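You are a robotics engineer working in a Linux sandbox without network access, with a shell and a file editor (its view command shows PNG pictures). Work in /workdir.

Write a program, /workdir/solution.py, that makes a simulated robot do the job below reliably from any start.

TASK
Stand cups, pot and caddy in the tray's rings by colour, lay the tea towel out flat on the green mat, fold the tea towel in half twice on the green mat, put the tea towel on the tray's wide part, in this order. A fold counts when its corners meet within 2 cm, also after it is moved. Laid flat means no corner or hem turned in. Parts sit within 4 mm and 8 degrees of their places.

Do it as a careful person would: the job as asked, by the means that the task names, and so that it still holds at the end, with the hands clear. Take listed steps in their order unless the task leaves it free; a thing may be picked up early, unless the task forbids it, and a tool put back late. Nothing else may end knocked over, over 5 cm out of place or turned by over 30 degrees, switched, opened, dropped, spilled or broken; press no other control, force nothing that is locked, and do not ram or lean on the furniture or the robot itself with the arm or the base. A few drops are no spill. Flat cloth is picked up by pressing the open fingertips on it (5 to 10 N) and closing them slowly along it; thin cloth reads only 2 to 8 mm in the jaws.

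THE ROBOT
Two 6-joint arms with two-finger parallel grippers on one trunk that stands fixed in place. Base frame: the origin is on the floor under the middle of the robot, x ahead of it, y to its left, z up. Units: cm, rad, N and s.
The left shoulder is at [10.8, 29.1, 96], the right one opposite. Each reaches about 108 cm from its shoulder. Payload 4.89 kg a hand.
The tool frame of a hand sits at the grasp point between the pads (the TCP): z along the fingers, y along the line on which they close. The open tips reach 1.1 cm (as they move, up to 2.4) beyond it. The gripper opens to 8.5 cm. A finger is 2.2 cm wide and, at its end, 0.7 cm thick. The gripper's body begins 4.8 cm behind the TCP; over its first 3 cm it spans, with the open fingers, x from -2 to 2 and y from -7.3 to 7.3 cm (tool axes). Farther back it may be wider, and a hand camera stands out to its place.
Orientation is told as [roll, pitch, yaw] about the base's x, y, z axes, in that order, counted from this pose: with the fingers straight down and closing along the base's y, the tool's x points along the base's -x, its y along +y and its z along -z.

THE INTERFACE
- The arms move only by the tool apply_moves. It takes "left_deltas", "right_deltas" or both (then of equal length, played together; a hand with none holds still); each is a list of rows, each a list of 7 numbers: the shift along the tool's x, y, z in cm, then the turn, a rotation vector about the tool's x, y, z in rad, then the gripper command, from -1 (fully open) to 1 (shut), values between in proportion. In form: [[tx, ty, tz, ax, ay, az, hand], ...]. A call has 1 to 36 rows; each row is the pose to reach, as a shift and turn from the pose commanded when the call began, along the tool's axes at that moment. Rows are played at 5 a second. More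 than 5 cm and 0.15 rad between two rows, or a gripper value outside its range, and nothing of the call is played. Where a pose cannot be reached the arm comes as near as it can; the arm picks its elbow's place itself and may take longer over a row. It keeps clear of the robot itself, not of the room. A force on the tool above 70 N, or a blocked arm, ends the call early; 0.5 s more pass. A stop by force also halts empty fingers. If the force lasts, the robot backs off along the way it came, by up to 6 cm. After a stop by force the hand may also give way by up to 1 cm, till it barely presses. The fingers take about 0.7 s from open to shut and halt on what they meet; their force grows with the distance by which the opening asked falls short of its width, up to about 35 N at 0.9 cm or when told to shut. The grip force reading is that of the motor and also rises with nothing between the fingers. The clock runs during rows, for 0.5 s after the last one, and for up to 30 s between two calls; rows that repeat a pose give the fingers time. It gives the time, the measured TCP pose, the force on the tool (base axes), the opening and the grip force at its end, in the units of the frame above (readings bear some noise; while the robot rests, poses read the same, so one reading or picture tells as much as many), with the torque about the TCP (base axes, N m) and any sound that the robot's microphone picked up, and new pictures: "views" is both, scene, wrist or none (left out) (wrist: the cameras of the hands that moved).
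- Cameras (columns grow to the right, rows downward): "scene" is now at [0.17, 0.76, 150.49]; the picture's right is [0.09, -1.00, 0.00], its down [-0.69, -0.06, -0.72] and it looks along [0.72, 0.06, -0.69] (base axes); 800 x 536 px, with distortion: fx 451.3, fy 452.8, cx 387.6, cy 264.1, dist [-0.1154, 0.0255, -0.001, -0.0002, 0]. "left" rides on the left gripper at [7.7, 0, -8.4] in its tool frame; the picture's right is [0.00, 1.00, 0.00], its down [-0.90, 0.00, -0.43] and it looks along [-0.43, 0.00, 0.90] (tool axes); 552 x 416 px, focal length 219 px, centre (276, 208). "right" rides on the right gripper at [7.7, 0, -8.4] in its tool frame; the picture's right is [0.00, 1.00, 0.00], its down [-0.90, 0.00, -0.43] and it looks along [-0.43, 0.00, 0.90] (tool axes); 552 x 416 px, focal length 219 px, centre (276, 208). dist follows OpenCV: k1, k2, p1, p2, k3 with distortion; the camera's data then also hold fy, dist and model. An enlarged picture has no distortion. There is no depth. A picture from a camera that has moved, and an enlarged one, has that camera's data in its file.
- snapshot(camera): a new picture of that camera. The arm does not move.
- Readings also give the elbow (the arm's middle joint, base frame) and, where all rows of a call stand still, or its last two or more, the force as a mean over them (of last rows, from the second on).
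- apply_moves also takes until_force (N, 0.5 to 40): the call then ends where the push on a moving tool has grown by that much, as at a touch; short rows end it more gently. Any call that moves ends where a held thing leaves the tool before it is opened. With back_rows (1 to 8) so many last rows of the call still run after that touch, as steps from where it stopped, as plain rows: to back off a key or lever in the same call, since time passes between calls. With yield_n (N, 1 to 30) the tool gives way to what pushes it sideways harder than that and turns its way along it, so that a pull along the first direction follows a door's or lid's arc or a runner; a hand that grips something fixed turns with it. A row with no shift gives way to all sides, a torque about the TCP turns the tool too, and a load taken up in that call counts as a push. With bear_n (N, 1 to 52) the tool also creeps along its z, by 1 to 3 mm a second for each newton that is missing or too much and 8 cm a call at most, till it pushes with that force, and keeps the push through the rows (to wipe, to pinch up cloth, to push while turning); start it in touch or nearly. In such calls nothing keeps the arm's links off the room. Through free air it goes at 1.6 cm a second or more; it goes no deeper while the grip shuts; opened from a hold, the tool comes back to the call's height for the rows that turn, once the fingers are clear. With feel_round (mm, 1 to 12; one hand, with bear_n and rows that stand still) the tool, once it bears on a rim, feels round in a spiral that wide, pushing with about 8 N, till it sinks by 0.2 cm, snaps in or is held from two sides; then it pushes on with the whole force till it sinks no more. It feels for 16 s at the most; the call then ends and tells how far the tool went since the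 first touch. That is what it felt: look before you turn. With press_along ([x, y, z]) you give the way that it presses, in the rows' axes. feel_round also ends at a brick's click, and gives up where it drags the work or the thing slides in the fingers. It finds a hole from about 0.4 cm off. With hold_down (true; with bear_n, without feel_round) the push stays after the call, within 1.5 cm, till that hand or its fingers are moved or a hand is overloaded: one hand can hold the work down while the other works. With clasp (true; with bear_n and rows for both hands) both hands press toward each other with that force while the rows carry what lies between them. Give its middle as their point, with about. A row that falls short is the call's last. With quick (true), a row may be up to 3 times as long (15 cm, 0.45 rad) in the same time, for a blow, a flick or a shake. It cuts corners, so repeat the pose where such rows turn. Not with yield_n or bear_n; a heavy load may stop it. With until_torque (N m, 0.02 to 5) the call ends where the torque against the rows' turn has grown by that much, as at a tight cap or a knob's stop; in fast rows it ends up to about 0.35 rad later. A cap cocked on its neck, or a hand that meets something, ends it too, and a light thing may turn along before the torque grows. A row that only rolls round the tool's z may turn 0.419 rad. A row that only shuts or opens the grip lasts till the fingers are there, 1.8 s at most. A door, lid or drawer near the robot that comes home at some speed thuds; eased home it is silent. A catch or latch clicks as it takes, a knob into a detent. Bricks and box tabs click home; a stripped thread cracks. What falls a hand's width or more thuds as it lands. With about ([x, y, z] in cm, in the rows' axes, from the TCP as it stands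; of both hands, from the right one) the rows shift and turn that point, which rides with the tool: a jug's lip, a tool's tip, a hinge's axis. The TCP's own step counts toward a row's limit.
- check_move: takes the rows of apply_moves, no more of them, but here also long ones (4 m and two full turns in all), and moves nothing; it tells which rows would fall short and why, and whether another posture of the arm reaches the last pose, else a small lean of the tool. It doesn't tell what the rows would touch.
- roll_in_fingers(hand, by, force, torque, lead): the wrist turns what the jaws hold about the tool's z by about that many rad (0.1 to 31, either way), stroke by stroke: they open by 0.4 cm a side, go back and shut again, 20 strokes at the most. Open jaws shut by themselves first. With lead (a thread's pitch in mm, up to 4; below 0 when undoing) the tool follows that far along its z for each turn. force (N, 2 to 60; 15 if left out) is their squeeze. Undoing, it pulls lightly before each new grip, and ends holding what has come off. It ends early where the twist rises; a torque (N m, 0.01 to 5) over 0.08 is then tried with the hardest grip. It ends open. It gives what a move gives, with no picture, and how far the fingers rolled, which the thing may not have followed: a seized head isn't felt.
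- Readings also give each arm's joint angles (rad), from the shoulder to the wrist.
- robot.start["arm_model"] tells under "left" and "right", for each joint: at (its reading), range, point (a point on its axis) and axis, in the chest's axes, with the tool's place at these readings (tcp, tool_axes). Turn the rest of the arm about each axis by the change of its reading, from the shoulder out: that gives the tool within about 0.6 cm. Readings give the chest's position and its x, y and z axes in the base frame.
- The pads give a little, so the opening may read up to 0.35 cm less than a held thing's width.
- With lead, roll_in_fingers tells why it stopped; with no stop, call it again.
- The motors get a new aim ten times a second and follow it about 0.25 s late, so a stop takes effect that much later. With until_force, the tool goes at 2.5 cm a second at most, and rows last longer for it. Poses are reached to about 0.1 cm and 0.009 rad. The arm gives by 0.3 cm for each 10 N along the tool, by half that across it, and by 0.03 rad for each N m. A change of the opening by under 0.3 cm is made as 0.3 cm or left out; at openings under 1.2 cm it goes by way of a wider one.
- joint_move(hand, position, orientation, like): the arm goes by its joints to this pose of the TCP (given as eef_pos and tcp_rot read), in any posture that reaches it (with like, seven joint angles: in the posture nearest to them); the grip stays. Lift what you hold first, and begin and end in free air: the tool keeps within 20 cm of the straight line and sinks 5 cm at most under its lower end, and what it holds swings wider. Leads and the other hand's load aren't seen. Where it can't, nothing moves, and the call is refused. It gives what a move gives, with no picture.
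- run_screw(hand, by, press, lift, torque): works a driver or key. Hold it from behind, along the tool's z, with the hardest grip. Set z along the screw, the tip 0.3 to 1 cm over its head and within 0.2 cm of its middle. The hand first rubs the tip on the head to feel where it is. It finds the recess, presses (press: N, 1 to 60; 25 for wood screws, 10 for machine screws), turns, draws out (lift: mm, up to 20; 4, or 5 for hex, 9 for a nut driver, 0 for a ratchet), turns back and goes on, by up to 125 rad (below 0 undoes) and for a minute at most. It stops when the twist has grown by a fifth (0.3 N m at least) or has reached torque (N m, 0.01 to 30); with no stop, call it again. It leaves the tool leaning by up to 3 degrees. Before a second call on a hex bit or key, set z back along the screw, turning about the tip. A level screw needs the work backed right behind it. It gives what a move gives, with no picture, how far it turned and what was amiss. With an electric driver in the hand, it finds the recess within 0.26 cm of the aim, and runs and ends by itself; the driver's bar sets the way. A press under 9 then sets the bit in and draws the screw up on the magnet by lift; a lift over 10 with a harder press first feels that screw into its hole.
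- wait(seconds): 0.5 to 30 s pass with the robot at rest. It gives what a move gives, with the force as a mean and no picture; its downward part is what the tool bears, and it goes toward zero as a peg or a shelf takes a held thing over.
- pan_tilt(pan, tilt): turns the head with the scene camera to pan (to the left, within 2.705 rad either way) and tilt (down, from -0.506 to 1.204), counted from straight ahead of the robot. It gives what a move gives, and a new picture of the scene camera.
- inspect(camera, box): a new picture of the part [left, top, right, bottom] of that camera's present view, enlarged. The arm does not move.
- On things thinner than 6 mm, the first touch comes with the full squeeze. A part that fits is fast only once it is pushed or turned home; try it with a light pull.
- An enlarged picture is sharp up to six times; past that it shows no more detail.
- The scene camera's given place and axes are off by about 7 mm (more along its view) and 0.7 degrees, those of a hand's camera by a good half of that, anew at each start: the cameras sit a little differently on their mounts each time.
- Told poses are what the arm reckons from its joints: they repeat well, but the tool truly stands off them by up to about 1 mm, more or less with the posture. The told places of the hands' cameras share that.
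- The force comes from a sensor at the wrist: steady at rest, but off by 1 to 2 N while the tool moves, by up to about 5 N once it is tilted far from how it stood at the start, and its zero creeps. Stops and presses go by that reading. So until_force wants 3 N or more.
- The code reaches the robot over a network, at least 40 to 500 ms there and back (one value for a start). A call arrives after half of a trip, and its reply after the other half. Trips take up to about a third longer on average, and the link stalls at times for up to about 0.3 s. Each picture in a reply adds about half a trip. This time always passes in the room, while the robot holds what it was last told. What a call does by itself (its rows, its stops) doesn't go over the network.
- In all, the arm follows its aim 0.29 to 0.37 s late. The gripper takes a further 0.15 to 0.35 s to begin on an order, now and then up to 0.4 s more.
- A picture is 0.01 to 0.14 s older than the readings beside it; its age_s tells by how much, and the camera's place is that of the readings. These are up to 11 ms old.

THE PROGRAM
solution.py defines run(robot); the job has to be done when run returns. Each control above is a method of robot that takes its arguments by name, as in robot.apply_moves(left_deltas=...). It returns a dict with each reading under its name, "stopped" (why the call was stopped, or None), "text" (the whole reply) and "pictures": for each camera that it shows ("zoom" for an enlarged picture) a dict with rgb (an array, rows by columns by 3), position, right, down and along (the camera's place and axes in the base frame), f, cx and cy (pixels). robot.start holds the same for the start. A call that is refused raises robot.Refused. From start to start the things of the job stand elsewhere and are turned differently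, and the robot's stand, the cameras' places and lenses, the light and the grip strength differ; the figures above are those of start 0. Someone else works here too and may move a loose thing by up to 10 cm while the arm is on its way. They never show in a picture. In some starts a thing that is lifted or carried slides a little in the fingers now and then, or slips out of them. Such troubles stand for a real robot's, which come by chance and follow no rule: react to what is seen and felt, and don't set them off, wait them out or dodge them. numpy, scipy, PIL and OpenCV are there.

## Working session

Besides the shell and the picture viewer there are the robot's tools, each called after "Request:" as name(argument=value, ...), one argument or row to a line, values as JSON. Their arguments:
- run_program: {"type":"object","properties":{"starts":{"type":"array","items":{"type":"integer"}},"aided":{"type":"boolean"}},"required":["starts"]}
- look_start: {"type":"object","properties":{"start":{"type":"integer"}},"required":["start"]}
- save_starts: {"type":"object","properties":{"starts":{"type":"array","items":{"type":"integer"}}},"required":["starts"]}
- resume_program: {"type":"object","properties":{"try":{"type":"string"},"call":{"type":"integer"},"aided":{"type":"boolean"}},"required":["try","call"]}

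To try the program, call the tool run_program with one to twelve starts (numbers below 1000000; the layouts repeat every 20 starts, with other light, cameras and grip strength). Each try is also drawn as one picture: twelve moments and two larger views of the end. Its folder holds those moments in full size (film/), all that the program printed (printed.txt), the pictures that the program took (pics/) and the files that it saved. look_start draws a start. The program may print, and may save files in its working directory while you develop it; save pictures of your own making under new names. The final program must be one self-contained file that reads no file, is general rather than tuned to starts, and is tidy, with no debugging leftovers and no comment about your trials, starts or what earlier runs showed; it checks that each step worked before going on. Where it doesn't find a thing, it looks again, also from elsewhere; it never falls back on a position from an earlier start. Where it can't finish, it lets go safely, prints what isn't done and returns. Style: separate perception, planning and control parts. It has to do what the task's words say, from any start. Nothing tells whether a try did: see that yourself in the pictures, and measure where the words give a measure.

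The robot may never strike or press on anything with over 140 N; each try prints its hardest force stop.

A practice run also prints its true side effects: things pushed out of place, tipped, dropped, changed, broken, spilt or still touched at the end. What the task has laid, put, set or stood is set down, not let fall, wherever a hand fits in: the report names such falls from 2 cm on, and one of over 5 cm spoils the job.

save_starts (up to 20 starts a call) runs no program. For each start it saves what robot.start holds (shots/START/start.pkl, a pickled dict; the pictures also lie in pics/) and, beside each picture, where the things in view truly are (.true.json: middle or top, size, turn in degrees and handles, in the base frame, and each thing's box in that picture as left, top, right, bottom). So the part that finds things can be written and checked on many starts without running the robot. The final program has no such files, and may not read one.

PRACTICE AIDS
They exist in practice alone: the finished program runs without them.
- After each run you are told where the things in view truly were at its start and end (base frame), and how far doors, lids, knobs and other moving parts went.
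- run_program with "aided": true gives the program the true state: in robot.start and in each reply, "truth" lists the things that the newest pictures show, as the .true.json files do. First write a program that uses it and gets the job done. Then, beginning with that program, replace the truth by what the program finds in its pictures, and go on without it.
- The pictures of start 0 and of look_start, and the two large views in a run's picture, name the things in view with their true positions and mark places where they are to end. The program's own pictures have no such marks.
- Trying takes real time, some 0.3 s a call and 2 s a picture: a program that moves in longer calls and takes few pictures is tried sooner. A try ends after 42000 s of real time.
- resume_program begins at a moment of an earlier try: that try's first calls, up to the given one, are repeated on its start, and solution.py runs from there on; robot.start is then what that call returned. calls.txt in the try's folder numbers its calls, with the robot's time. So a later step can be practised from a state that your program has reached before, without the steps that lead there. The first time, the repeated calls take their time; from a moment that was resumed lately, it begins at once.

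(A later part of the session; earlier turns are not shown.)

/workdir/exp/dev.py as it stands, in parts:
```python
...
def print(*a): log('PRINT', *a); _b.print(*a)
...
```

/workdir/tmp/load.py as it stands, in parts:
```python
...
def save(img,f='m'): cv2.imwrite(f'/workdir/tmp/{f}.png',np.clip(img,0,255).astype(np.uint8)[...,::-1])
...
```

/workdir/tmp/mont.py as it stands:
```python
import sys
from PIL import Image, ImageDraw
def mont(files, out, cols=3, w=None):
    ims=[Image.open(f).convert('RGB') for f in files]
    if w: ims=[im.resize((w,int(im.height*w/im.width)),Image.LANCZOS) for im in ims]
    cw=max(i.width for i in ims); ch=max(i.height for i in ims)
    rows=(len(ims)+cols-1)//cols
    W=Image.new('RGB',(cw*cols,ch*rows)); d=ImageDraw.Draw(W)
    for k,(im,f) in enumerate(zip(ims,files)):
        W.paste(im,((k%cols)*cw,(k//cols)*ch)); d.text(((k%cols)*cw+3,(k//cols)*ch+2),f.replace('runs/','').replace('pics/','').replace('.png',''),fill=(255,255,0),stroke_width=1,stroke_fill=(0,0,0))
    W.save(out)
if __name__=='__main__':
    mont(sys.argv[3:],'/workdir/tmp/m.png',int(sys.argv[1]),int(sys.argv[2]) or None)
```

View /workdir/tmp/m.png

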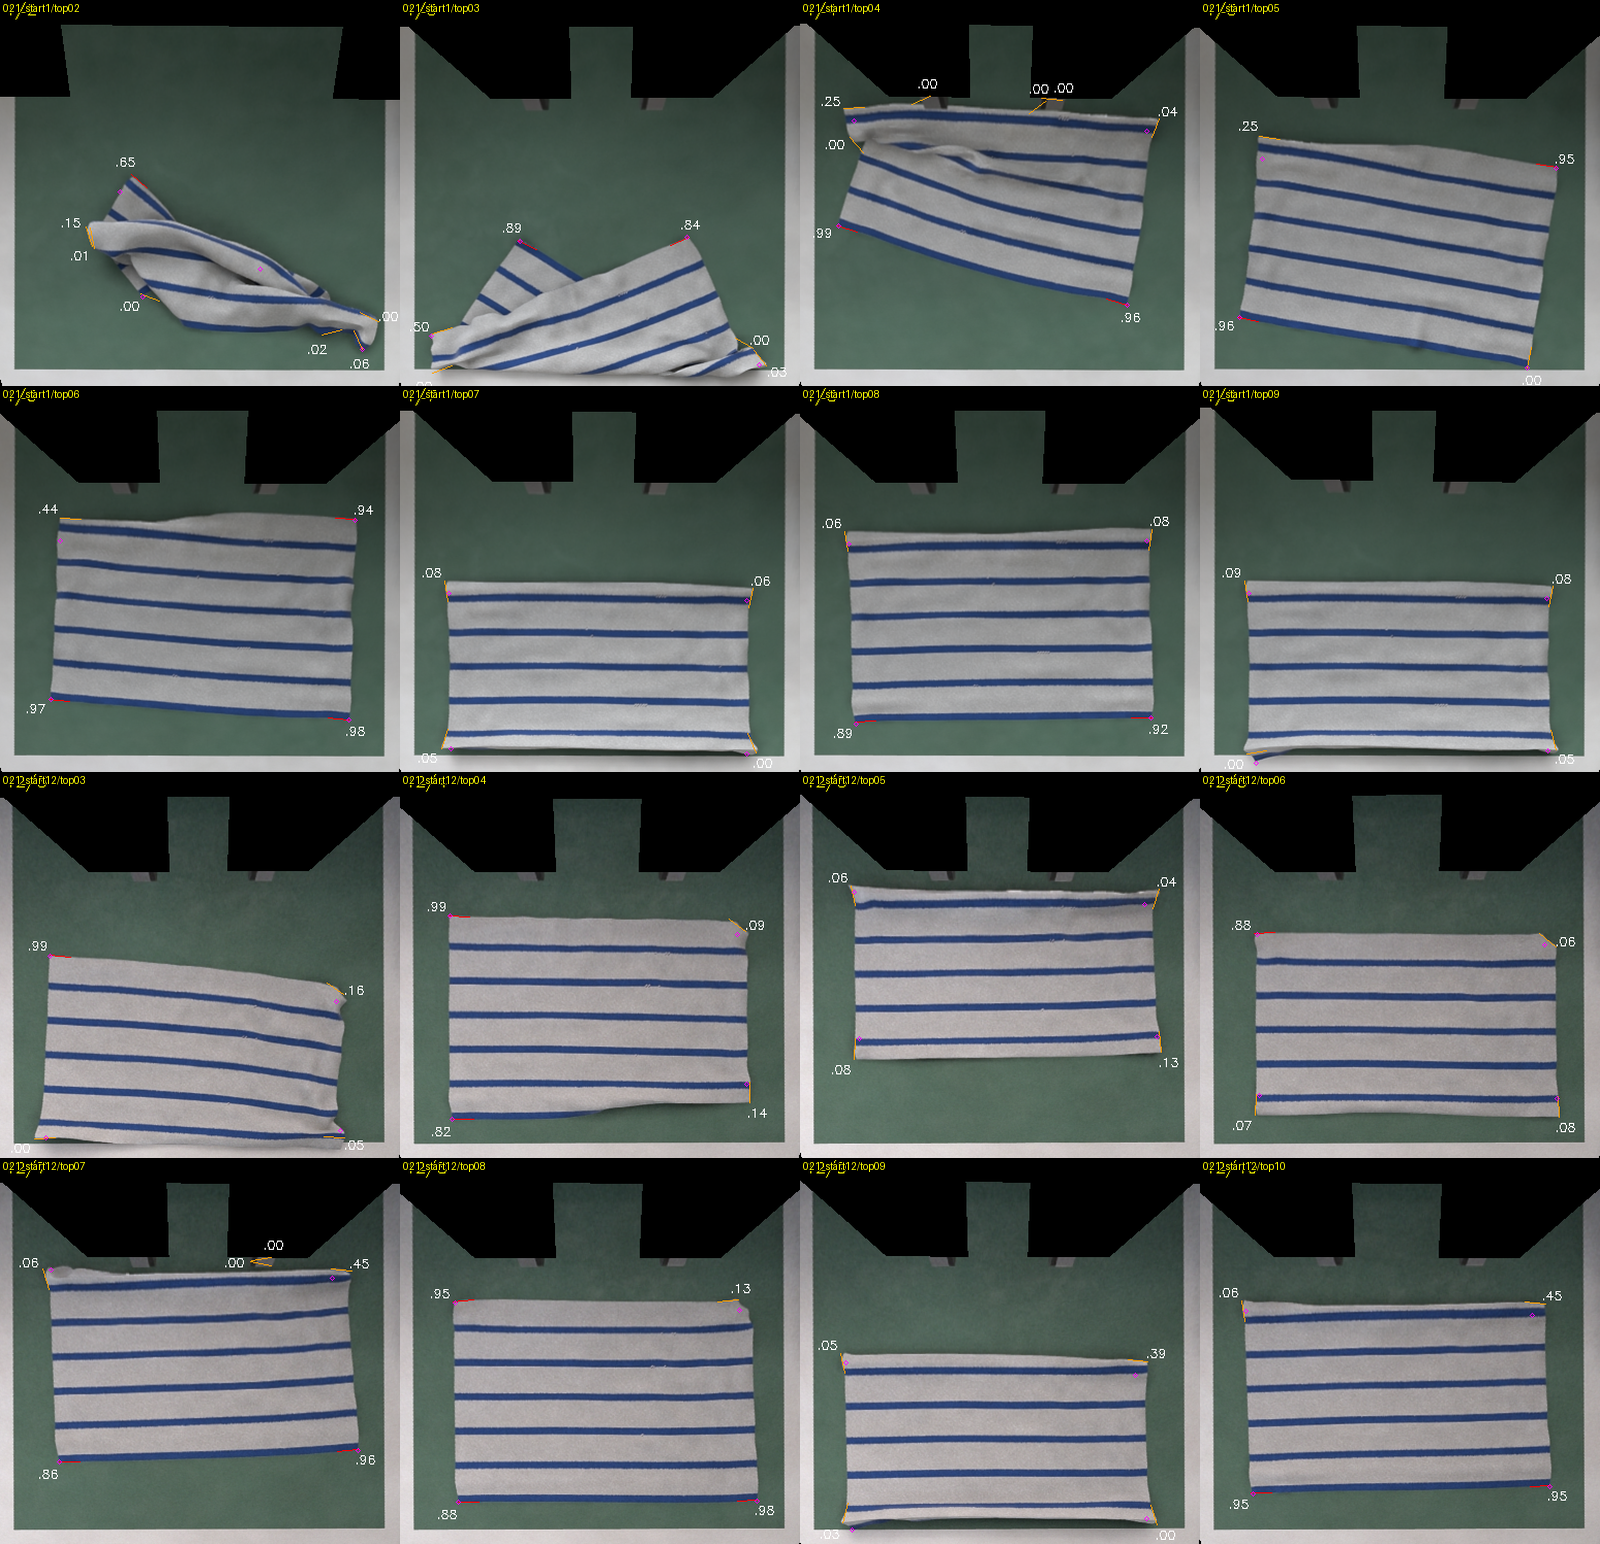

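```bash
cd /workdir; ls runs/021_start1/film runs/021_start12/film; sed -n '/after call 159/,/after call 177/p' runs/021_start1/log.txt | cut -c1-260
```

```text
runs/021_start1/film:
00_0s.png
01_20s.png
02_56s.png
03_87s.png
04_114s.png
05_146s.png
06_187s.png
07_225s.png
08_283s.png
09_375s.png
10_472s.png
11_571s.png

runs/021_start12/film:
00_0s.png
01_22s.png
02_59s.png
03_86s.png
04_115s.png
05_146s.png
06_192s.png
07_249s.png
08_309s.png
09_383s.png
10_478s.png
11_587s.png
STAGE slide_into_place after call 159
   > plan_slide {'left': [array([75.89,  4.13]), array([83.24,  4.13])], 'right': [array([ 75.14, -34.27]), array([ 83.24, -34.27])]}
160 real 2733 t 378.7 n12 l [75.99, 4.25, 77.62] [0.   0.01 0.  ] F[-0.7, -0.6, -0.1] w3.53 g0.1 r [75.06, -34.2, 77.83] [ 0.  0. -0.] F[0.3, 0.2, 0.8] w3.53 g0.1 
161 real 2745 t 380.6 n6 l [75.87, 4.09, 74.79] [0. 0. 0.] F[-0.8, -0.6, 0.0] w3.53 g0.1 r [75.1, -34.17, 74.64] [ 0.   -0.    0.01] F[0.0, 0.2, 0.8] w3.53 g0.0 
162 real 2785 t 384.1 n14 l [83.24, 4.18, 74.5] [ 0.   -0.01 -0.  ] F[-2.4, -1.3, 4.6] w3.55 g1.1 r [83.23, -34.37, 74.52] [-0.  0. -0.] F[-1.6, 1.0, 4.7] w3.55 g0.8 
163 real 2797 t 386.0 n6 l [83.22, 4.18, 84.73] [ 0.   -0.01  0.  ] F[-0.7, -0.6, -0.4] w3.53 g0.1 r [83.24, -34.32, 84.87] [-0.  0. -0.] F[0.3, 0.0, 0.1] w3.53 g0.0 
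164 real 2806 t 388.9 n11 l [57.86, 33.73, 96.02] [-0.   -0.   -0.59] F[-0.8, -0.4, -0.3] w3.53 g0.1 r [67.92, -15.31, 114.13] [ 0.01 -0.    0.01] F[0.0, 0.0, 0.4] w3.53 g0.1 
165 pic right towel [[58.6, -37.3, 72.1], [84.5, -36.7, 72.1], [84.0, 6.7, 72.1], [57.8, 5.7, 72.1]] 0.92 73.5
   > look_at_mat top8 area 1209 [ 72.09 -15.44] 43.7 x 27.4 dir 91 misfit 0.5 SPREAD [25.9 26.2 43.  43.4 50.8 50.1]
   > flat_outline None
STAGE open_further after call 165
   > plan_spread ({'left': (array([60.47,  4.25]), 'yaw', -1.56, 'lean', array([ 0., -0.]), 'op', 3.5), 'right': (array([ 60.99, -35.58]), 'yaw', 1.58, 'lean', array([-0.,  0.]), 'op', 3.5)}, array([-1., -0.]))
STAGE spread_out after call 165
166 real 2819 t 393.1 n16 l [60.39, 4.28, 77.78] [ 0.    0.01 -1.56] F[-1.0, -0.4, 0.0] w3.53 g0.1 r [60.94, -35.65, 77.84] [0.   0.   1.58] F[-0.2, 0.1, 0.7] w3.53 g0.1 
167 real 2826 t 395.1 n6 l [60.48, 4.33, 74.68] [ 0.   -0.   -1.56] F[-0.6, -0.3, 0.0] w3.53 g0.1 r [60.98, -35.64, 74.79] [-0.    0.    1.58] F[0.0, 0.7, 0.4] w3.53 g0.1 
168 real 2880 t 400.0 n11 l [60.59, 4.22, 74.56] [ 0.01 -0.01 -1.56] F[-0.1, 0.4, 7.7] w0.24 g35.7 r [61.08, -35.66, 74.57] [-0.    0.    1.58] F[-0.1, 1.2, 10.8] w0.24 g36.0 
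169 real 2924 t 403.3 n13 l [71.49, 4.03, 101.25] [-0.01  0.   -1.57] F[-0.9, -0.7, -0.2] w0.24 g35.5 r [71.41, -34.35, 101.42] [0.   0.   1.57] F[-0.3, 0.2, 0.2] w0.24 g35.7 
170 real 2949 t 405.4 n26 l [71.5, 5.12, 101.25] [-0.01  0.   -1.57] F[-1.1, -2.5, -0.3] w0.24 g35.7 r [71.36, -35.58, 101.39] [0.   0.   1.57] F[0.4, 2.7, 0.1] w0.24 g36.2 stopped in row 8 (right hand): the force on the tool changed by as muc
   > pull_taut 40.69996812486112
171 real 2974 t 407.9 n8 l [87.45, 5.1, 101.78] [ 0.15 -0.06 -1.57] F[-0.6, -0.6, -0.2] w0.24 g35.4 r [87.9, -35.4, 101.8] [-0.    0.    1.57] F[-0.5, 0.5, 0.5] w0.24 g36.0 
172 real 3026 t 412.0 n17 l [55.08, 4.85, 76.55] [-0.   -0.   -1.58] F[-0.3, -0.5, 0.1] w0.24 g35.8 r [54.91, -35.3, 76.51] [0.   0.   1.57] F[0.8, 0.5, 0.6] w0.24 g35.8 
173 real 3038 t 413.5 n1 l [55.09, 4.85, 76.53] [-0.   -0.   -1.58] F[-0.4, -0.8, 0.3] w2.83 g0.1 r [54.92, -35.3, 76.51] [0.   0.   1.57] F[0.7, 0.4, 0.5] w2.83 g0.1 
174 real 3043 t 415.2 n5 l [55.09, 4.87, 81.49] [-0.   -0.   -1.58] F[-0.8, -0.5, -0.4] w2.83 g0.0 r [54.92, -35.3, 81.5] [0.   0.   1.57] F[0.2, 0.5, 0.1] w2.83 g0.1 
175 real 3047 t 416.1 n1 l [55.12, 4.84, 85.1] [-0.   -0.   -1.58] F[-1.2, -0.5, -0.8] w2.83 g0.0 r [54.91, -35.31, 85.06] [0.   0.   1.57] F[-0.2, 0.3, 0.2] w2.83 g0.1 
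176 real 3056 t 419.7 n14 l [57.77, 33.79, 96.12] [ 0.  -0.  -0.6] F[-0.7, -0.8, -0.1] w2.83 g0.0 r [68.02, -15.35, 114.23] [ 0.   -0.   -0.01] F[0.1, 0.1, 0.0] w2.83 g0.1 
177 pic right towel [[53.8, -36.8, 72.1], [76.1, -36.7, 72.1], [76.8, 6.7, 72.1], [52.1, 5.7, 72.1]] 0.82 75.0
   > look_at_mat top9 area 1079 [ 66.28 -15.13] 43.8 x 24.3 dir 90 misfit 1.3 SPREAD [22.3 24.7 42.5 43.4 49.2 48.7]
   > flat_outline None
STAGE slide_into_place after call 177
```

```bash
cd /workdir; python3 tmp/mont.py 3 520 runs/021_start1/film/0[89]* runs/021_start1/film/1* runs/021_start12/film/0[7-9]* runs/021_start12/film/1*
```

```text
(no output)
```

View /workdir/tmp/m.png

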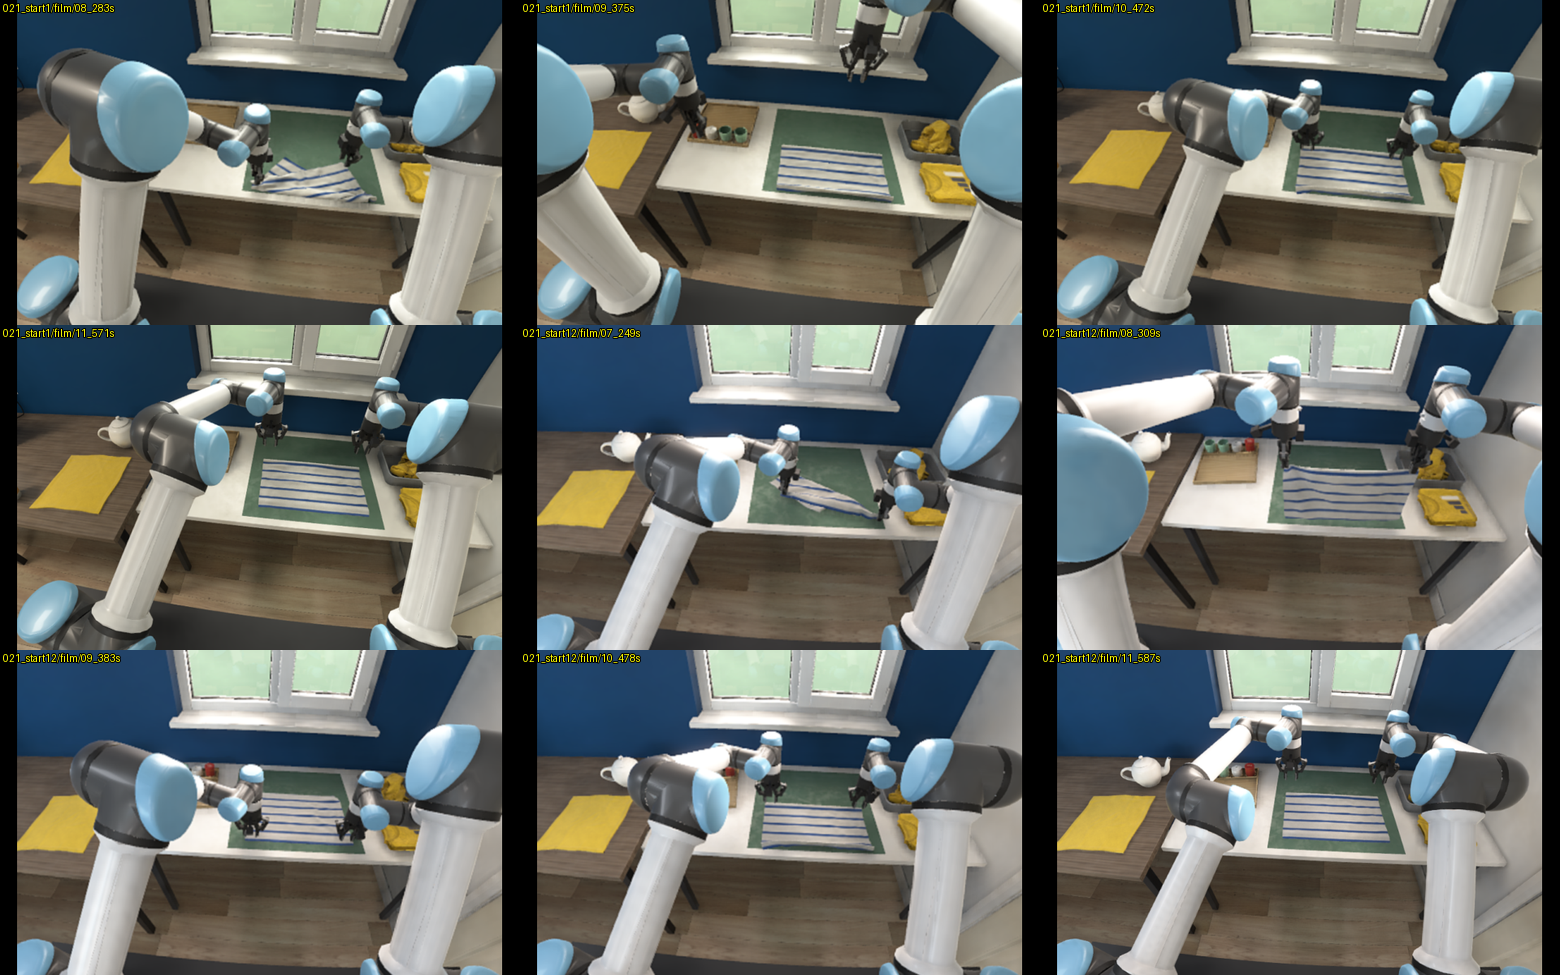

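```bash
cd /workdir; python3 -c "
from PIL import Image
im=Image.open('runs/021_start12/film/08_309s.png'); print(im.size)
w,h=im.size
im.crop((int(.35*w),int(.25*h),int(.85*w),int(.7*h))).resize((1200,675),Image.LANCZOS).save('tmp/m.png')"; grep -n 't 30[0-9]\.\|t 31[0-9]\.' runs/021_start12/log.txt | cut -c1-230
```

```text
(640, 400)
177:122 real 2277 t 300.8 n11 l [88.77, 4.67, 74.59] [-0.   -0.01 -1.62] F[0.4, 0.1, 6.9] w0.4 g5.4 r [86.98, -34.47, 74.48] [-0.    0.    1.52] F[0.6, -0.9, 8.3] w0.25 g32.9 
178:123 real 2329 t 304.3 n13 l [76.4, 3.49, 101.0] [-0.    0.   -1.57] F[0.2, -0.1, 0.0] w0.21 g33.0 r [76.44, -34.27, 101.14] [ 0.   -0.01  1.56] F[-0.6, 0.3, -0.8] w0.25 g32.6 
179:124 real 2358 t 306.6 n27 l [76.42, 4.73, 101.07] [-0.    0.   -1.57] F[-0.2, -2.5, -0.2] w0.21 g32.6 r [76.42, -35.63, 101.15] [ 0.   -0.01  1.56] F[-0.6, 2.2, -0.5] w0.25 g32.6 stopped in row 8 (left hand): the force on the 
181:125 real 2388 t 309.0 n8 l [60.13, 4.72, 101.59] [ 0.    0.   -1.58] F[0.7, -1.0, 0.0] w0.21 g33.4 r [60.1, -35.26, 101.64] [0.   0.   1.57] F[-0.2, 0.7, -0.1] w0.25 g32.4 
182:126 real 2450 t 313.3 n17 l [92.52, 4.82, 76.36] [ 0.15 -0.06 -1.58] F[-0.6, -1.1, 0.2] w0.21 g32.7 r [92.88, -35.22, 76.35] [0.   0.   1.57] F[-0.5, 0.3, 0.6] w0.25 g32.6 
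183:127 real 2466 t 315.1 n1 l [92.52, 4.82, 76.37] [ 0.15 -0.06 -1.58] F[-0.7, -0.7, -0.2] w2.79 g0.0 r [92.88, -35.23, 76.35] [0.   0.   1.57] F[-0.5, -0.4, 0.4] w2.83 g0.0 
184:128 real 2475 t 316.9 n5 l [91.81, 5.12, 81.29] [ 0.15 -0.06 -1.58] F[0.0, -0.8, -1.0] w2.79 g0.0 r [93.0, -35.22, 81.39] [0.   0.   1.57] F[-0.5, 0.3, 0.7] w2.83 g0.0 
185:129 real 2479 t 318.0 n1 l [91.81, 5.12, 84.92] [ 0.15 -0.06 -1.58] F[-0.4, -0.3, -0.9] w2.79 g0.0 r [93.02, -35.22, 84.93] [0.   0.   1.57] F[-0.4, -0.5, 0.3] w2.83 g0.0 
```

View /workdir/tmp/m.png

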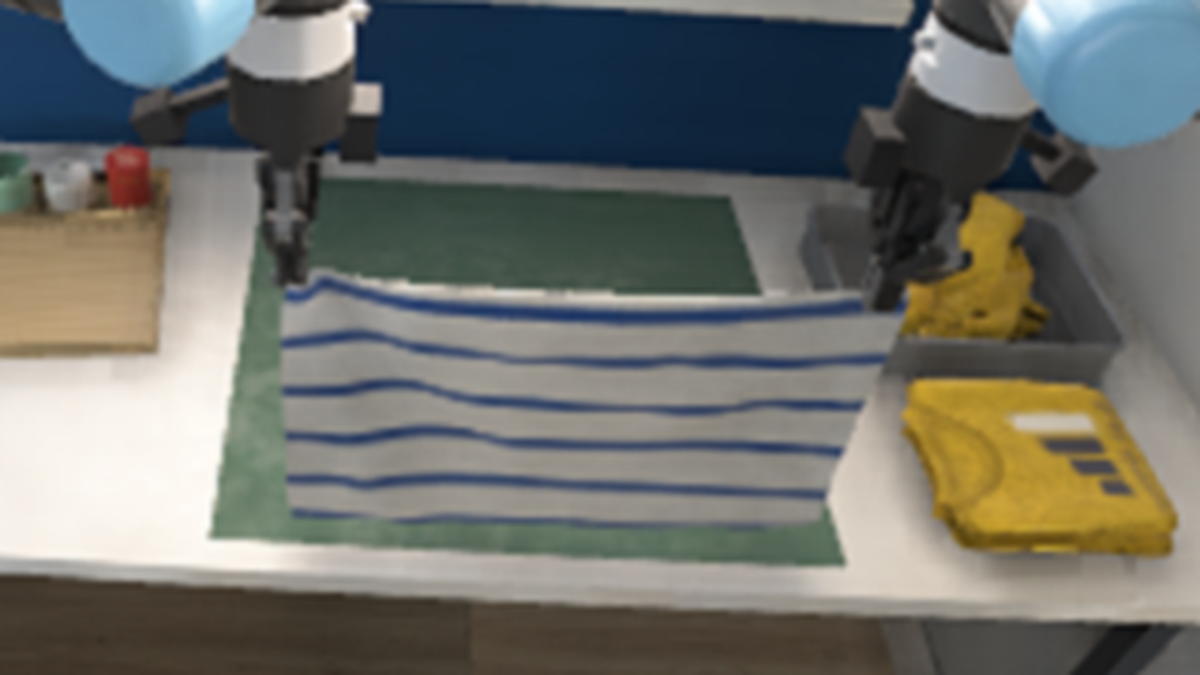

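```bash
cd /workdir
sed -n '/STAGE fold_first/,/STAGE seat_tea/p' runs/021_start17/log.txt | sed -e 's/np.float64(\([^)]*\))/\1/g; s/array(\(\[[^]]*\]\))/\1/g' | cut -c1-250; ls runs/021_start17/pics | tail -22 | grep png
```

```text
STAGE fold_first after call 120
   > plan_crease {'left': ([ 64.14, -25.29], 'yaw', 0.01, 'lean', [0., 0.], 'op', 3.5), 'right': ([ 89.89, -25.13], 'yaw', 0.01, 'lean', [0., 0.], 'op', 3.5)}
121 real 1930 t 289.7 n15 l [63.96, -25.36, 77.89] [0.   0.   0.01] F[-0.3, -0.1, 0.1] w3.53 g0.1 r [89.87, -24.93, 77.86] [0.01 0.   0.01] F[0.0, 0.3, 0.7] w3.53 g0.0 
122 real 1941 t 291.7 n6 l [64.21, -25.31, 74.83] [0.   0.   0.01] F[-1.0, -1.0, 0.0] w3.53 g0.1 r [89.86, -25.12, 74.75] [-0.    0.    0.01] F[-0.8, 0.7, 0.6] w3.53 g0.1 
123 real 2008 t 297.6 n11 l [64.24, -25.35, 74.54] [-0.   -0.01  0.01] F[0.0, 0.3, 7.7] w0.23 g43.5 r [89.92, -25.1, 74.6] [-0.   -0.01  0.01] F[0.5, -0.8, 7.0] w0.2 g43.5 
124 real 2061 t 301.4 n15 l [61.79, -39.32, 95.71] [-0.37 -0.23  0.05] F[0.6, -1.1, -1.1] w0.23 g44.1 r [87.97, -40.28, 96.11] [0.   0.01 0.01] F[-2.2, 0.7, 0.7] w0.2 g43.5 
125 real 2128 t 306.6 n17 l [62.33, -12.35, 75.37] [-0.01 -0.01  0.  ] F[0.6, -1.3, 0.0] w0.2 g43.9 r [88.11, -12.32, 75.33] [ 0. -0. -0.] F[-0.8, 0.7, 1.4] w0.2 g43.7 
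126 real 2158 t 309.1 n1 l [62.33, -12.34, 75.36] [-0.01 -0.01  0.  ] F[-0.3, -1.1, 0.0] w2.84 g0.0 r [88.1, -12.27, 75.36] [ 0. -0. -0.] F[-0.9, 0.8, 0.7] w2.81 g0.0 
127 real 2173 t 310.9 n5 l [62.32, -12.29, 80.38] [-0.01 -0.01  0.  ] F[-0.7, -0.3, -1.1] w2.84 g0.1 r [88.09, -12.25, 80.33] [ 0. -0. -0.] F[-0.7, 0.2, -0.1] w2.81 g0.1 
128 real 2176 t 312.0 n1 l [62.34, -12.29, 85.06] [-0.01 -0.01  0.  ] F[-0.9, -0.1, -0.9] w2.81 g0.0 r [88.09, -12.26, 85.04] [ 0. -0. -0.] F[-0.5, 0.5, 0.0] w2.81 g0.1 
129 real 2184 t 314.8 n10 l [63.04, 23.75, 96.24] [ 0.01  0.   -0.6 ] F[-0.3, -1.4, 0.1] w2.81 g0.0 r [73.06, -25.17, 114.22] [-0. -0. -0.] F[-0.7, 0.5, 0.3] w2.81 g0.0 
130 pic right towel [[60.9, -32.5, 72.3], [89.4, -31.4, 72.4], [90.2, -32.8, 72.1], [60.4, -31.8, 72.1]] 0.49 73.7
   > look_at_mat top5 area 650 [ 75.55 -21.77] 29.7 x 21.7 dir 179 misfit 0.4 SPREAD [28.5 29.8  0.9  1.6 29.3 29. ]
STAGE fold_second after call 130
   > plan_crease {'left': ([ 76.14, -12.95], 'yaw', -1.59, 'lean', [-0., -0.], 'op', 6.0), 'right': ([ 75.85, -30.6 ], 'yaw', 1.55, 'lean', [0., 0.], 'op', 6.0)}
131 real 2196 t 319.2 n16 l [76.16, -13.0, 77.35] [-0.    0.   -1.58] F[-1.0, -0.4, -0.1] w6.01 g0.1 r [75.79, -30.5, 77.42] [ 0.   -0.    1.56] F[-0.7, 0.6, 1.1] w6.01 g0.1 
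132 real 2209 t 321.3 n6 l [76.16, -12.92, 74.33] [-0.    0.   -1.58] F[-0.2, -0.4, 0.5] w6.01 g0.1 r [75.83, -30.6, 74.29] [ 0.   -0.    1.55] F[-0.9, 0.4, 1.3] w6.01 g0.1 
133 real 2383 t 330.5 n16 l [76.24, -13.02, 74.61] [ 0.01 -0.   -1.58] F[0.3, -2.2, 8.2] w0.49 g5.8 r [75.89, -30.54, 74.72] [-0.01  0.    1.55] F[-2.9, 1.0, 8.4] w0.33 g44.1 
134 real 2432 t 333.6 n11 l [82.62, -12.65, 87.37] [ 0.16 -0.11 -1.58] F[-0.2, -0.8, 0.3] w0.49 g4.4 r [83.04, -30.6, 87.57] [ 0.   -0.    1.56] F[-1.4, 0.8, 0.7] w0.33 g43.4 
135 real 2497 t 337.5 n12 l [62.24, -13.09, 75.6] [ 0.6   0.   -1.57] F[-0.6, -0.4, -1.2] w0.33 g43.7 r [62.14, -30.69, 75.71] [-0.6   0.01  1.57] F[-2.1, 2.1, -0.1] w0.33 g43.9 
136 real 2519 t 339.1 n1 l [62.25, -13.09, 75.6] [ 0.6   0.   -1.57] F[-0.5, -0.2, -1.5] w2.84 g0.1 r [62.14, -30.7, 75.72] [-0.6  -0.    1.57] F[-1.7, 1.7, -0.8] w2.81 g0.0 
137 real 2539 t 340.9 n5 l [59.44, -13.11, 79.78] [ 0.6   0.   -1.57] F[-0.9, -0.7, -1.6] w2.84 g0.0 r [59.37, -30.67, 79.78] [-0.6  -0.    1.57] F[-1.7, 0.9, -0.7] w2.81 g0.1 
138 real 2543 t 342.6 n4 l [59.41, -13.09, 85.02] [ 0.6   0.   -1.57] F[-0.5, 0.2, -1.6] w2.84 g0.0 r [59.34, -30.68, 85.18] [-0.6  -0.    1.57] F[-1.6, 1.6, -0.9] w2.81 g0.0 
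139 real 2555 t 347.0 n18 l [63.06, 23.82, 95.93] [-0.01 -0.   -0.6 ] F[-0.3, -0.8, -0.5] w2.84 g0.1 r [73.08, -25.07, 114.07] [-0.01  0.    0.01] F[-0.7, 0.4, -0.2] w2.81 g0.0 
140 pic right towel [[75.0, -33.4, 72.1], [74.4, -32.0, 73.1], [75.0, -32.9, 73.0], [76.0, -30.9, 72.1]] 0.27 74.6
   > look_at_mat top6 area 347 [ 69.63 -21.91] 21.9 x 15.8 dir 88 misfit 1.7 SPREAD [1.5 2.2 2.7 1.1 0.5 1.9]
STAGE tow_onto_tray after call 140
141 real 2569 t 350.3 n10 r [49.91, -49.95, 103.93] [ 0. -0. -0.] F[-0.9, 0.6, 0.4] w2.81 g0.1 
142 pic scene towel [[75.0, -33.4, 72.1], [74.4, -32.0, 73.1], [75.0, -32.9, 73.0], [76.0, -30.9, 72.1]] 0.27 74.6
   > refine_tray ([95.99, 24.35], 0.75, 'err [ 0.19 -0.05] 0.1')
143 real 2585 t 354.2 n13 l [69.92, -17.06, 76.96] [ 0.    0.   -0.03] F[-0.3, -0.8, 0.2] w8.05 g0.1 
144 real 2600 t 356.1 n5 l [69.81, -17.18, 74.1] [ 0.   -0.   -0.03] F[-0.1, -1.6, 0.6] w8.09 g0.3 
145 real 2699 t 361.4 n21 l [69.76, -21.11, 74.8] [-0.   -0.01 -0.03] F[0.8, 0.8, 8.6] w0.53 g43.5 
146 real 2838 t 367.1 n24 l [74.92, 19.18, 79.6] [ 0.    0.01 -0.43] F[-1.2, -0.7, -1.2] w0.53 g43.8 
147 pic scene towel [[77.2, 6.8, 72.1], [77.7, 9.0, 72.6], [78.1, 8.0, 72.4], [80.5, 8.2, 72.1]] 0.17 80.6
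   > refine_tray ([95.98, 24.36], 0.53, 'err [ 0.18 -0.04] 0.3')
148 real 2929 t 371.5 n15 l [96.05, 20.68, 76.58] [ 0.23 -0.07 -1.54] F[-1.6, -0.1, 0.7] w0.53 g43.6 
149 real 3008 t 376.6 n21 l [100.35, 20.46, 75.37] [ 0.23 -0.06 -1.54] F[-2.2, 0.1, 2.9] w7.99 g1.7 
150 real 3029 t 378.6 n6 l [100.42, 20.53, 84.94] [ 0.24 -0.06 -1.54] F[-0.9, 0.1, -1.2] w7.99 g0.1 
151 real 3038 t 382.3 n14 l [93.14, 21.21, 95.15] [-0.03 -0.11  0.  ] F[-0.5, -0.8, -1.6] w7.99 g0.1 
152 pic left towel [[85.8, 12.0, 72.7], [88.1, 12.7, 73.6], [87.7, 11.8, 73.8], [88.6, 10.1, 74.5]] 0.21 77.5
   > look_at_wide_part top7 area 284 [93.37 19.43] 17.8 x 16.1 dir 13 misfit 2.4 SPREAD [2.4 1.9 3.4 1.  1.9 2.6]
STAGE seat_tea_set after call 152
128_zoom.png
142_zoom.png
149_zoom.png
161_zoom.png
172_zoom.png
174_zoom.png
180_zoom.png
186_zoom.png
188_zoom.png
190_left.png
192_left.png
```

```bash
cd /workdir; R=runs/021_start17; python3 tmp/mont.py 2 760 $R/pics/161_zoom.png $R/pics/172_zoom.png $R/pics/180_zoom.png $R/pics/186_zoom.png
```

```text
(no output)
```

View /workdir/tmp/m.png

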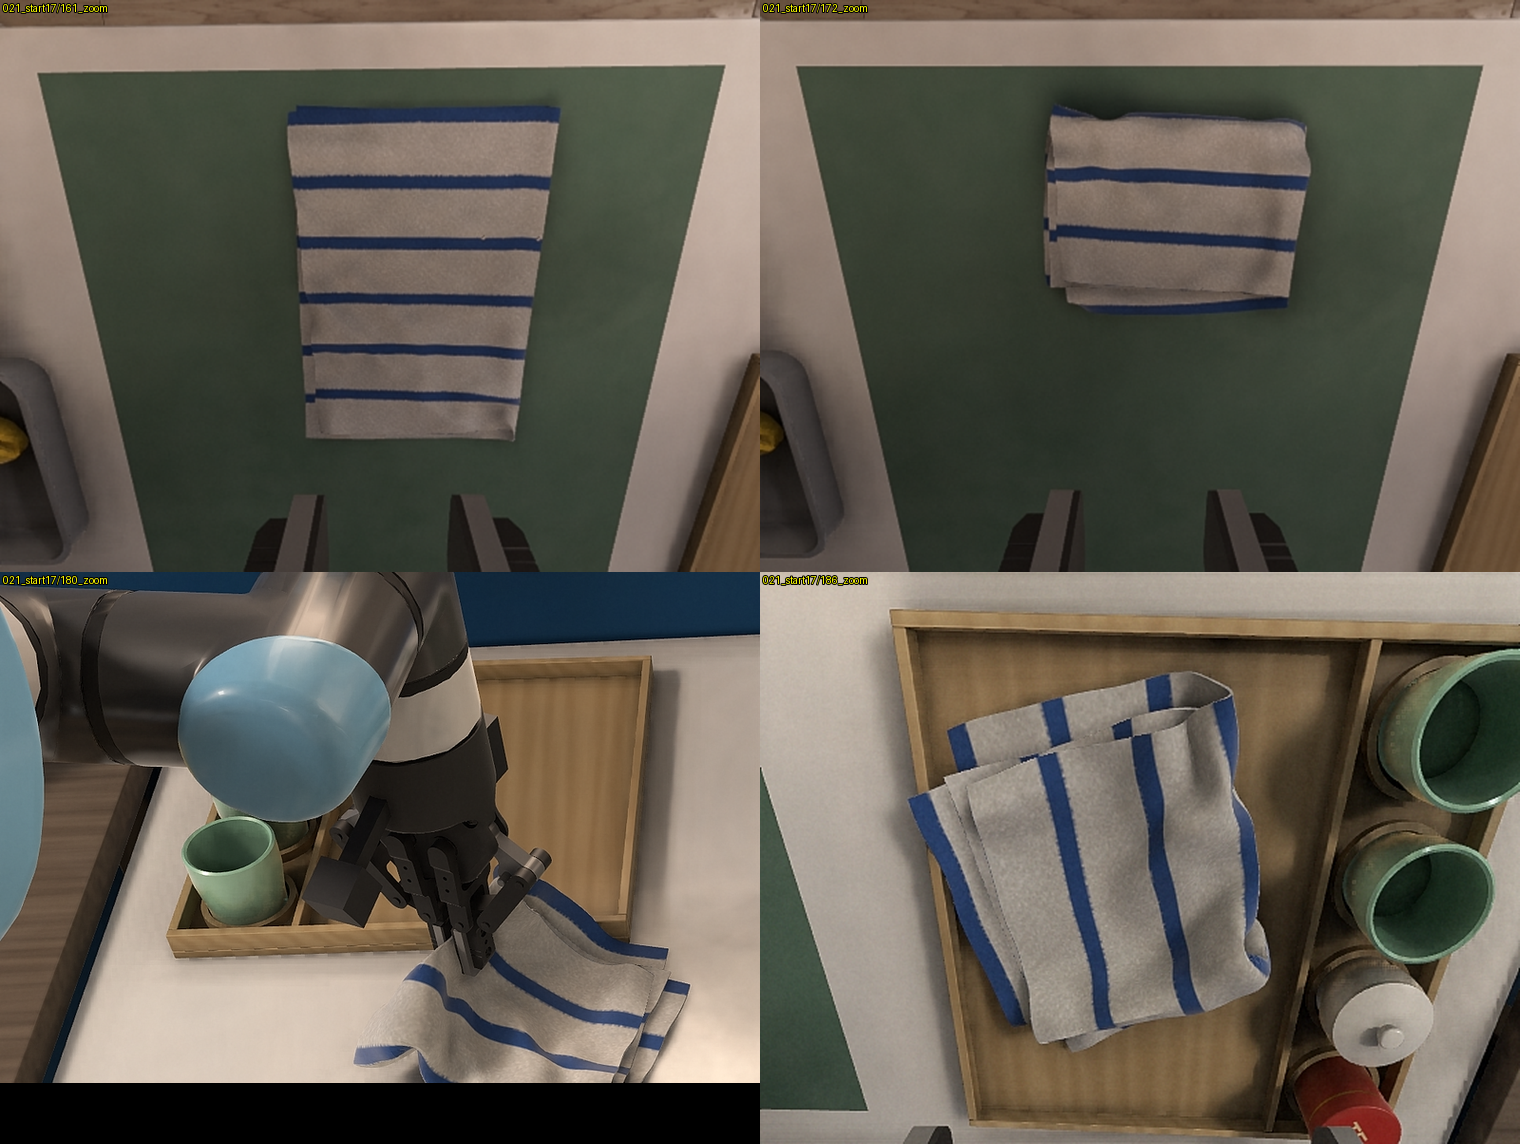

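```bash
cd /workdir; nproc; free -g | head -2; python3 -c "import mujoco" 2>&1; which gcc g++ cc; ls runs; for r in runs/01[789]*; do echo == $r; grep -E 'pic|SPREAD|VAR|variant' $r/log.txt | cut -c1-200 | tail -14; done
```

```text
2
               total        used        free      shared  buff/cache   available
Mem:               3           0           3           0           0           3
002_start0
003_start0
003_start1
003_start2
003_start3
003_start4
003_start5
003_start6
003_start7
004_start0
004_start1
004_start2
004_start5
005_start0
006_start0
006_start12
006_start14
006_start16
006_start3
006_start5
006_start7
006_start9
007_start0
007_start14
007_start2
007_start3
008_start1
008_start14
008_start4
008_start5
009_start1
010_start1
011_start1
012_start1
013_start1
014_start1
015_start1
016_start1
017_start1
018_start1
019_start1
020_start0
020_start1
020_start12
020_start15
021_start0
021_start1
021_start12
021_start17
021_start22
021_start24
== runs/017_start1
  1 pic scene towel [[84.9, -9.1, 72.1], [55.2, -10.0, 72.1], [55.0, -10.6, 72.1], [84.1, -10.1, 72.1]] 0.5 73.6
  5 pic right towel [[80.5, -10.4, 72.1], [58.2, -10.3, 72.1], [58.0, -10.8, 72.2], [80.4, -10.6, 72.2]] 0.41 75.2
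  7 pic scene towel [[46.1, -17.3, 74.9], [43.3, -18.1, 74.7], [43.7, -19.3, 75.1], [46.1, -17.5, 75.6]] 0.09 89.5
 11 pic right towel [[61.0, -17.7, 72.2], [59.4, -18.9, 72.1], [59.3, -19.4, 72.1], [61.2, -17.9, 72.1]] 0.27 75.4
 13 pic right towel [[61.0, -17.7, 72.2], [59.4, -18.9, 72.1], [59.3, -19.4, 72.1], [61.2, -17.9, 72.1]] 0.27 75.4
 18 pic left towel [[60.9, -15.8, 72.2], [59.3, -17.0, 72.6], [57.7, -15.8, 72.1], [61.1, -16.0, 72.1]] 0.25 75.3
 20 pic scene towel [[67.0, 0.4, 72.1], [59.1, 5.8, 78.8], [57.7, 1.7, 81.2], [71.7, 1.1, 73.4]] 0.11 100.1
 21 pic right towel [[67.0, 0.4, 72.1], [59.8, 5.6, 78.7], [57.5, 1.0, 81.1], [71.9, 1.0, 73.4]] 0.11 100.1
 24 pic left towel [[89.5, 22.3, 74.1], [89.7, 33.5, 72.8], [86.2, 27.5, 72.7], [90.0, 21.2, 74.3]] 0.24 77.1
 28 pic left towel [[89.7, 22.2, 74.0], [89.7, 33.4, 72.8], [86.2, 27.2, 72.7], [89.9, 21.2, 74.4]] 0.25 77.3
== runs/018_start1
  1 pic right towel [[61.0, -17.7, 72.2], [59.4, -18.9, 72.1], [59.3, -19.4, 72.1], [61.2, -17.9, 72.1]] 0.27 75.4
   > SPREAD [2.  2.4 0.3 0.5 2.4 2.1]
  6 pic left towel [[60.9, -15.0, 72.2], [59.3, -16.0, 72.1], [59.1, -16.0, 72.3], [61.0, -15.2, 72.1]] 0.2 76.2
  8 pic scene towel [[59.8, -11.4, 72.3], [58.0, -12.0, 72.2], [57.9, -11.8, 72.3], [60.0, -11.6, 72.2]] 0.19 81.8
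   > SPREAD [1.9 2.1 0.3 0.2 1.9 2. ]
 10 pic scene towel [[87.4, 13.4, 72.3], [85.5, 12.9, 72.1], [85.2, 13.1, 72.1], [87.6, 13.0, 72.1]] 0.16 82.1
   > SPREAD [2.  2.4 0.4 0.4 2.2 2.1]
 12 pic left towel [[86.4, 28.7, 72.7], [84.2, 28.5, 72.7], [83.7, 28.7, 72.7], [87.6, 27.3, 73.1]] 0.2 76.8
   > SPREAD [2.2 4.1 1.8 0.5 2.7 3.6]
 16 pic left towel [[86.2, 27.1, 72.7], [84.0, 26.7, 72.7], [83.0, 26.6, 72.7], [87.3, 26.3, 72.8]] 0.26 76.0
   > SPREAD [2.2 4.3 1.4 1.  3.2 3.3]
== runs/019_start1
  1 pic right towel [[61.0, -17.7, 72.2], [59.4, -18.9, 72.1], [59.3, -19.4, 72.1], [61.2, -17.9, 72.1]] 0.27 75.4
   > SPREAD [2.  2.4 0.3 0.5 2.4 2.1]
  6 pic left towel [[60.8, -15.6, 72.2], [59.1, -16.4, 72.3], [59.0, -16.2, 72.4], [61.0, -15.8, 72.1]] 0.19 76.3
  8 pic scene towel [[59.9, -11.7, 72.3], [58.1, -12.3, 72.3], [57.9, -12.1, 72.4], [60.0, -12.0, 72.2]] 0.17 81.7
   > SPREAD [1.9 2.1 0.3 0.3 2.  1.9]
 10 pic scene towel [[86.9, 24.5, 79.2], [85.2, 23.2, 78.7], [85.6, 23.1, 78.9], [89.4, 23.3, 76.8]] 0.07 94.3
   > SPREAD [2.1 3.8 2.8 0.4 1.9 4.2]
 12 pic left towel [[86.7, 27.8, 72.7], [85.4, 26.8, 72.7], [84.7, 27.0, 72.7], [89.4, 25.9, 73.2]] 0.21 76.8
   > SPREAD [1.6 4.8 3.3 0.7 2.2 4.1]
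 16 pic left towel [[87.2, 25.5, 72.7], [85.9, 24.3, 72.8], [85.1, 24.5, 72.7], [90.0, 23.7, 73.2]] 0.24 76.8
   > SPREAD [1.8 5.  3.3 0.8 2.3 4.1]which: no gcc in (/usr/local/sbin:/usr/local/bin:/usr/sbin:/usr/bin:/sbin:/bin)
which: no g++ in (/usr/local/sbin:/usr/local/bin:/usr/sbin:/usr/bin:/sbin:/bin)
which: no cc in (/usr/local/sbin:/usr/local/bin:/usr/sbin:/usr/bin:/sbin:/bin)
```

```bash
cd /workdir; cat tmp/load.py; python3 - <<'E'
import json,glob,numpy as np
for s in range(20):
    f=sorted(glob.glob(f'shots/{s}/pics/*scene*.true.json'))[0]
    t=json.load(open(f)); t=t if isinstance(t,list) else t.get('things',t)
    d={x['name']:x for x in t}
    tr=d['tea tray']; m=[x for x in t if 'mat' in x['name']][0]
    y=np.radians(tr['yaw']); c=np.array(tr['centre'][:2]); w=c+3.7*np.array([np.cos(y),np.sin(y)])
    print(s,'mat',m.get('centre'),'tray',c,'yaw',tr['yaw'],'wide',w.round(1),'dL',np.hypot(*(w-[6,42])).round(),'dR',np.hypot(*(w-[6,-42])).round())
E
```

```text
import glob,pickle,json,time,sys,os
for f in sorted(glob.glob('/workdir/src/*.py')): exec(compile(open(f).read(),f,'exec'))
def thing(truth, name): return [t for t in truth if t['name'] == name]
def data(s): return pickle.load(open(f'/workdir/runs/006_start{s}/data.pkl','rb'))
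def loadpic(f):
    p=json.load(open(f[:-4]+'.json')); p['rgb']=cv2.imread(f)[...,::-1].copy(); return p
def save(img,f='m'): cv2.imwrite(f'/workdir/tmp/{f}.png',np.clip(img,0,255).astype(np.uint8)[...,::-1])
def tile(ims,cols):
    h=max(i.shape[0] for i in ims); w=max(i.shape[1] for i in ims); rows=-(-len(ims)//cols)
    W=np.zeros((h*rows,w*cols,3),np.float32)
    for k,i in enumerate(ims): W[k//cols*h:k//cols*h+i.shape[0],k%cols*w:k%cols*w+i.shape[1]]=i
    return W
SS=(0,3,5,7,9,12,14,16)
np.set_printoptions(precision=2,suppress=True,linewidth=160)
0 mat None tray [95.  37.6] yaw -90.0 wide [95.  33.9] dL 89.0 dR 117.0
1 mat None tray [89.1 35.4] yaw -1.0 wide [92.8 35.3] dL 87.0 dR 116.0
2 mat None tray [94.6 36.7] yaw -1.0 wide [98.3 36.6] dL 92.0 dR 121.0
3 mat None tray [90.5 37.1] yaw 92.0 wide [90.4 40.8] dL 84.0 dR 118.0
4 mat None tray [97.4 35.9] yaw 99.0 wide [96.8 39.6] dL 91.0 dR 122.0
5 mat None tray [93.1 31.4] yaw 7.0 wide [96.8 31.9] dL 91.0 dR 117.0
6 mat None tray [92.4 31.1] yaw 1.0 wide [96.1 31.2] dL 91.0 dR 116.0
7 mat None tray [95.1 30.9] yaw 3.0 wide [98.8 31.1] dL 93.0 dR 118.0
8 mat None tray [95.  36.5] yaw -2.0 wide [98.7 36.4] dL 93.0 dR 121.0
9 mat None tray [94.  41.1] yaw 3.0 wide [97.7 41.3] dL 92.0 dR 124.0
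10 mat None tray [90.9 41.1] yaw -1.0 wide [94.6 41. ] dL 89.0 dR 121.0
11 mat None tray [92.  37.3] yaw 4.0 wide [95.7 37.6] dL 90.0 dR 120.0
12 mat None tray [92.1 35.1] yaw -174.0 wide [88.4 34.7] dL 83.0 dR 113.0
13 mat None tray [92.2 35.3] yaw -3.0 wide [95.9 35.1] dL 90.0 dR 118.0
14 mat None tray [97.4 33.9] yaw -172.0 wide [93.7 33.4] dL 88.0 dR 116.0
15 mat None tray [91.6 26.4] yaw 3.0 wide [95.3 26.6] dL 91.0 dR 113.0
16 mat None tray [92.2 36.1] yaw 80.0 wide [92.8 39.7] dL 87.0 dR 119.0
17 mat None tray [95.8 24.4] yaw -92.0 wide [95.7 20.7] dL 92.0 dR 109.0
18 mat None tray [95.4 30.6] yaw 1.0 wide [99.1 30.7] dL 94.0 dR 118.0
19 mat None tray [87.9 36.3] yaw 4.0 wide [91.6 36.6] dL 86.0 dR 116.0
```

```bash
cd /workdir; python3 tmp/mont.py 4 400 runs/021_start0/top0[2-9].png runs/021_start0/top10.png runs/021_start17/top0[2-4].png
```

```text
(no output)
```

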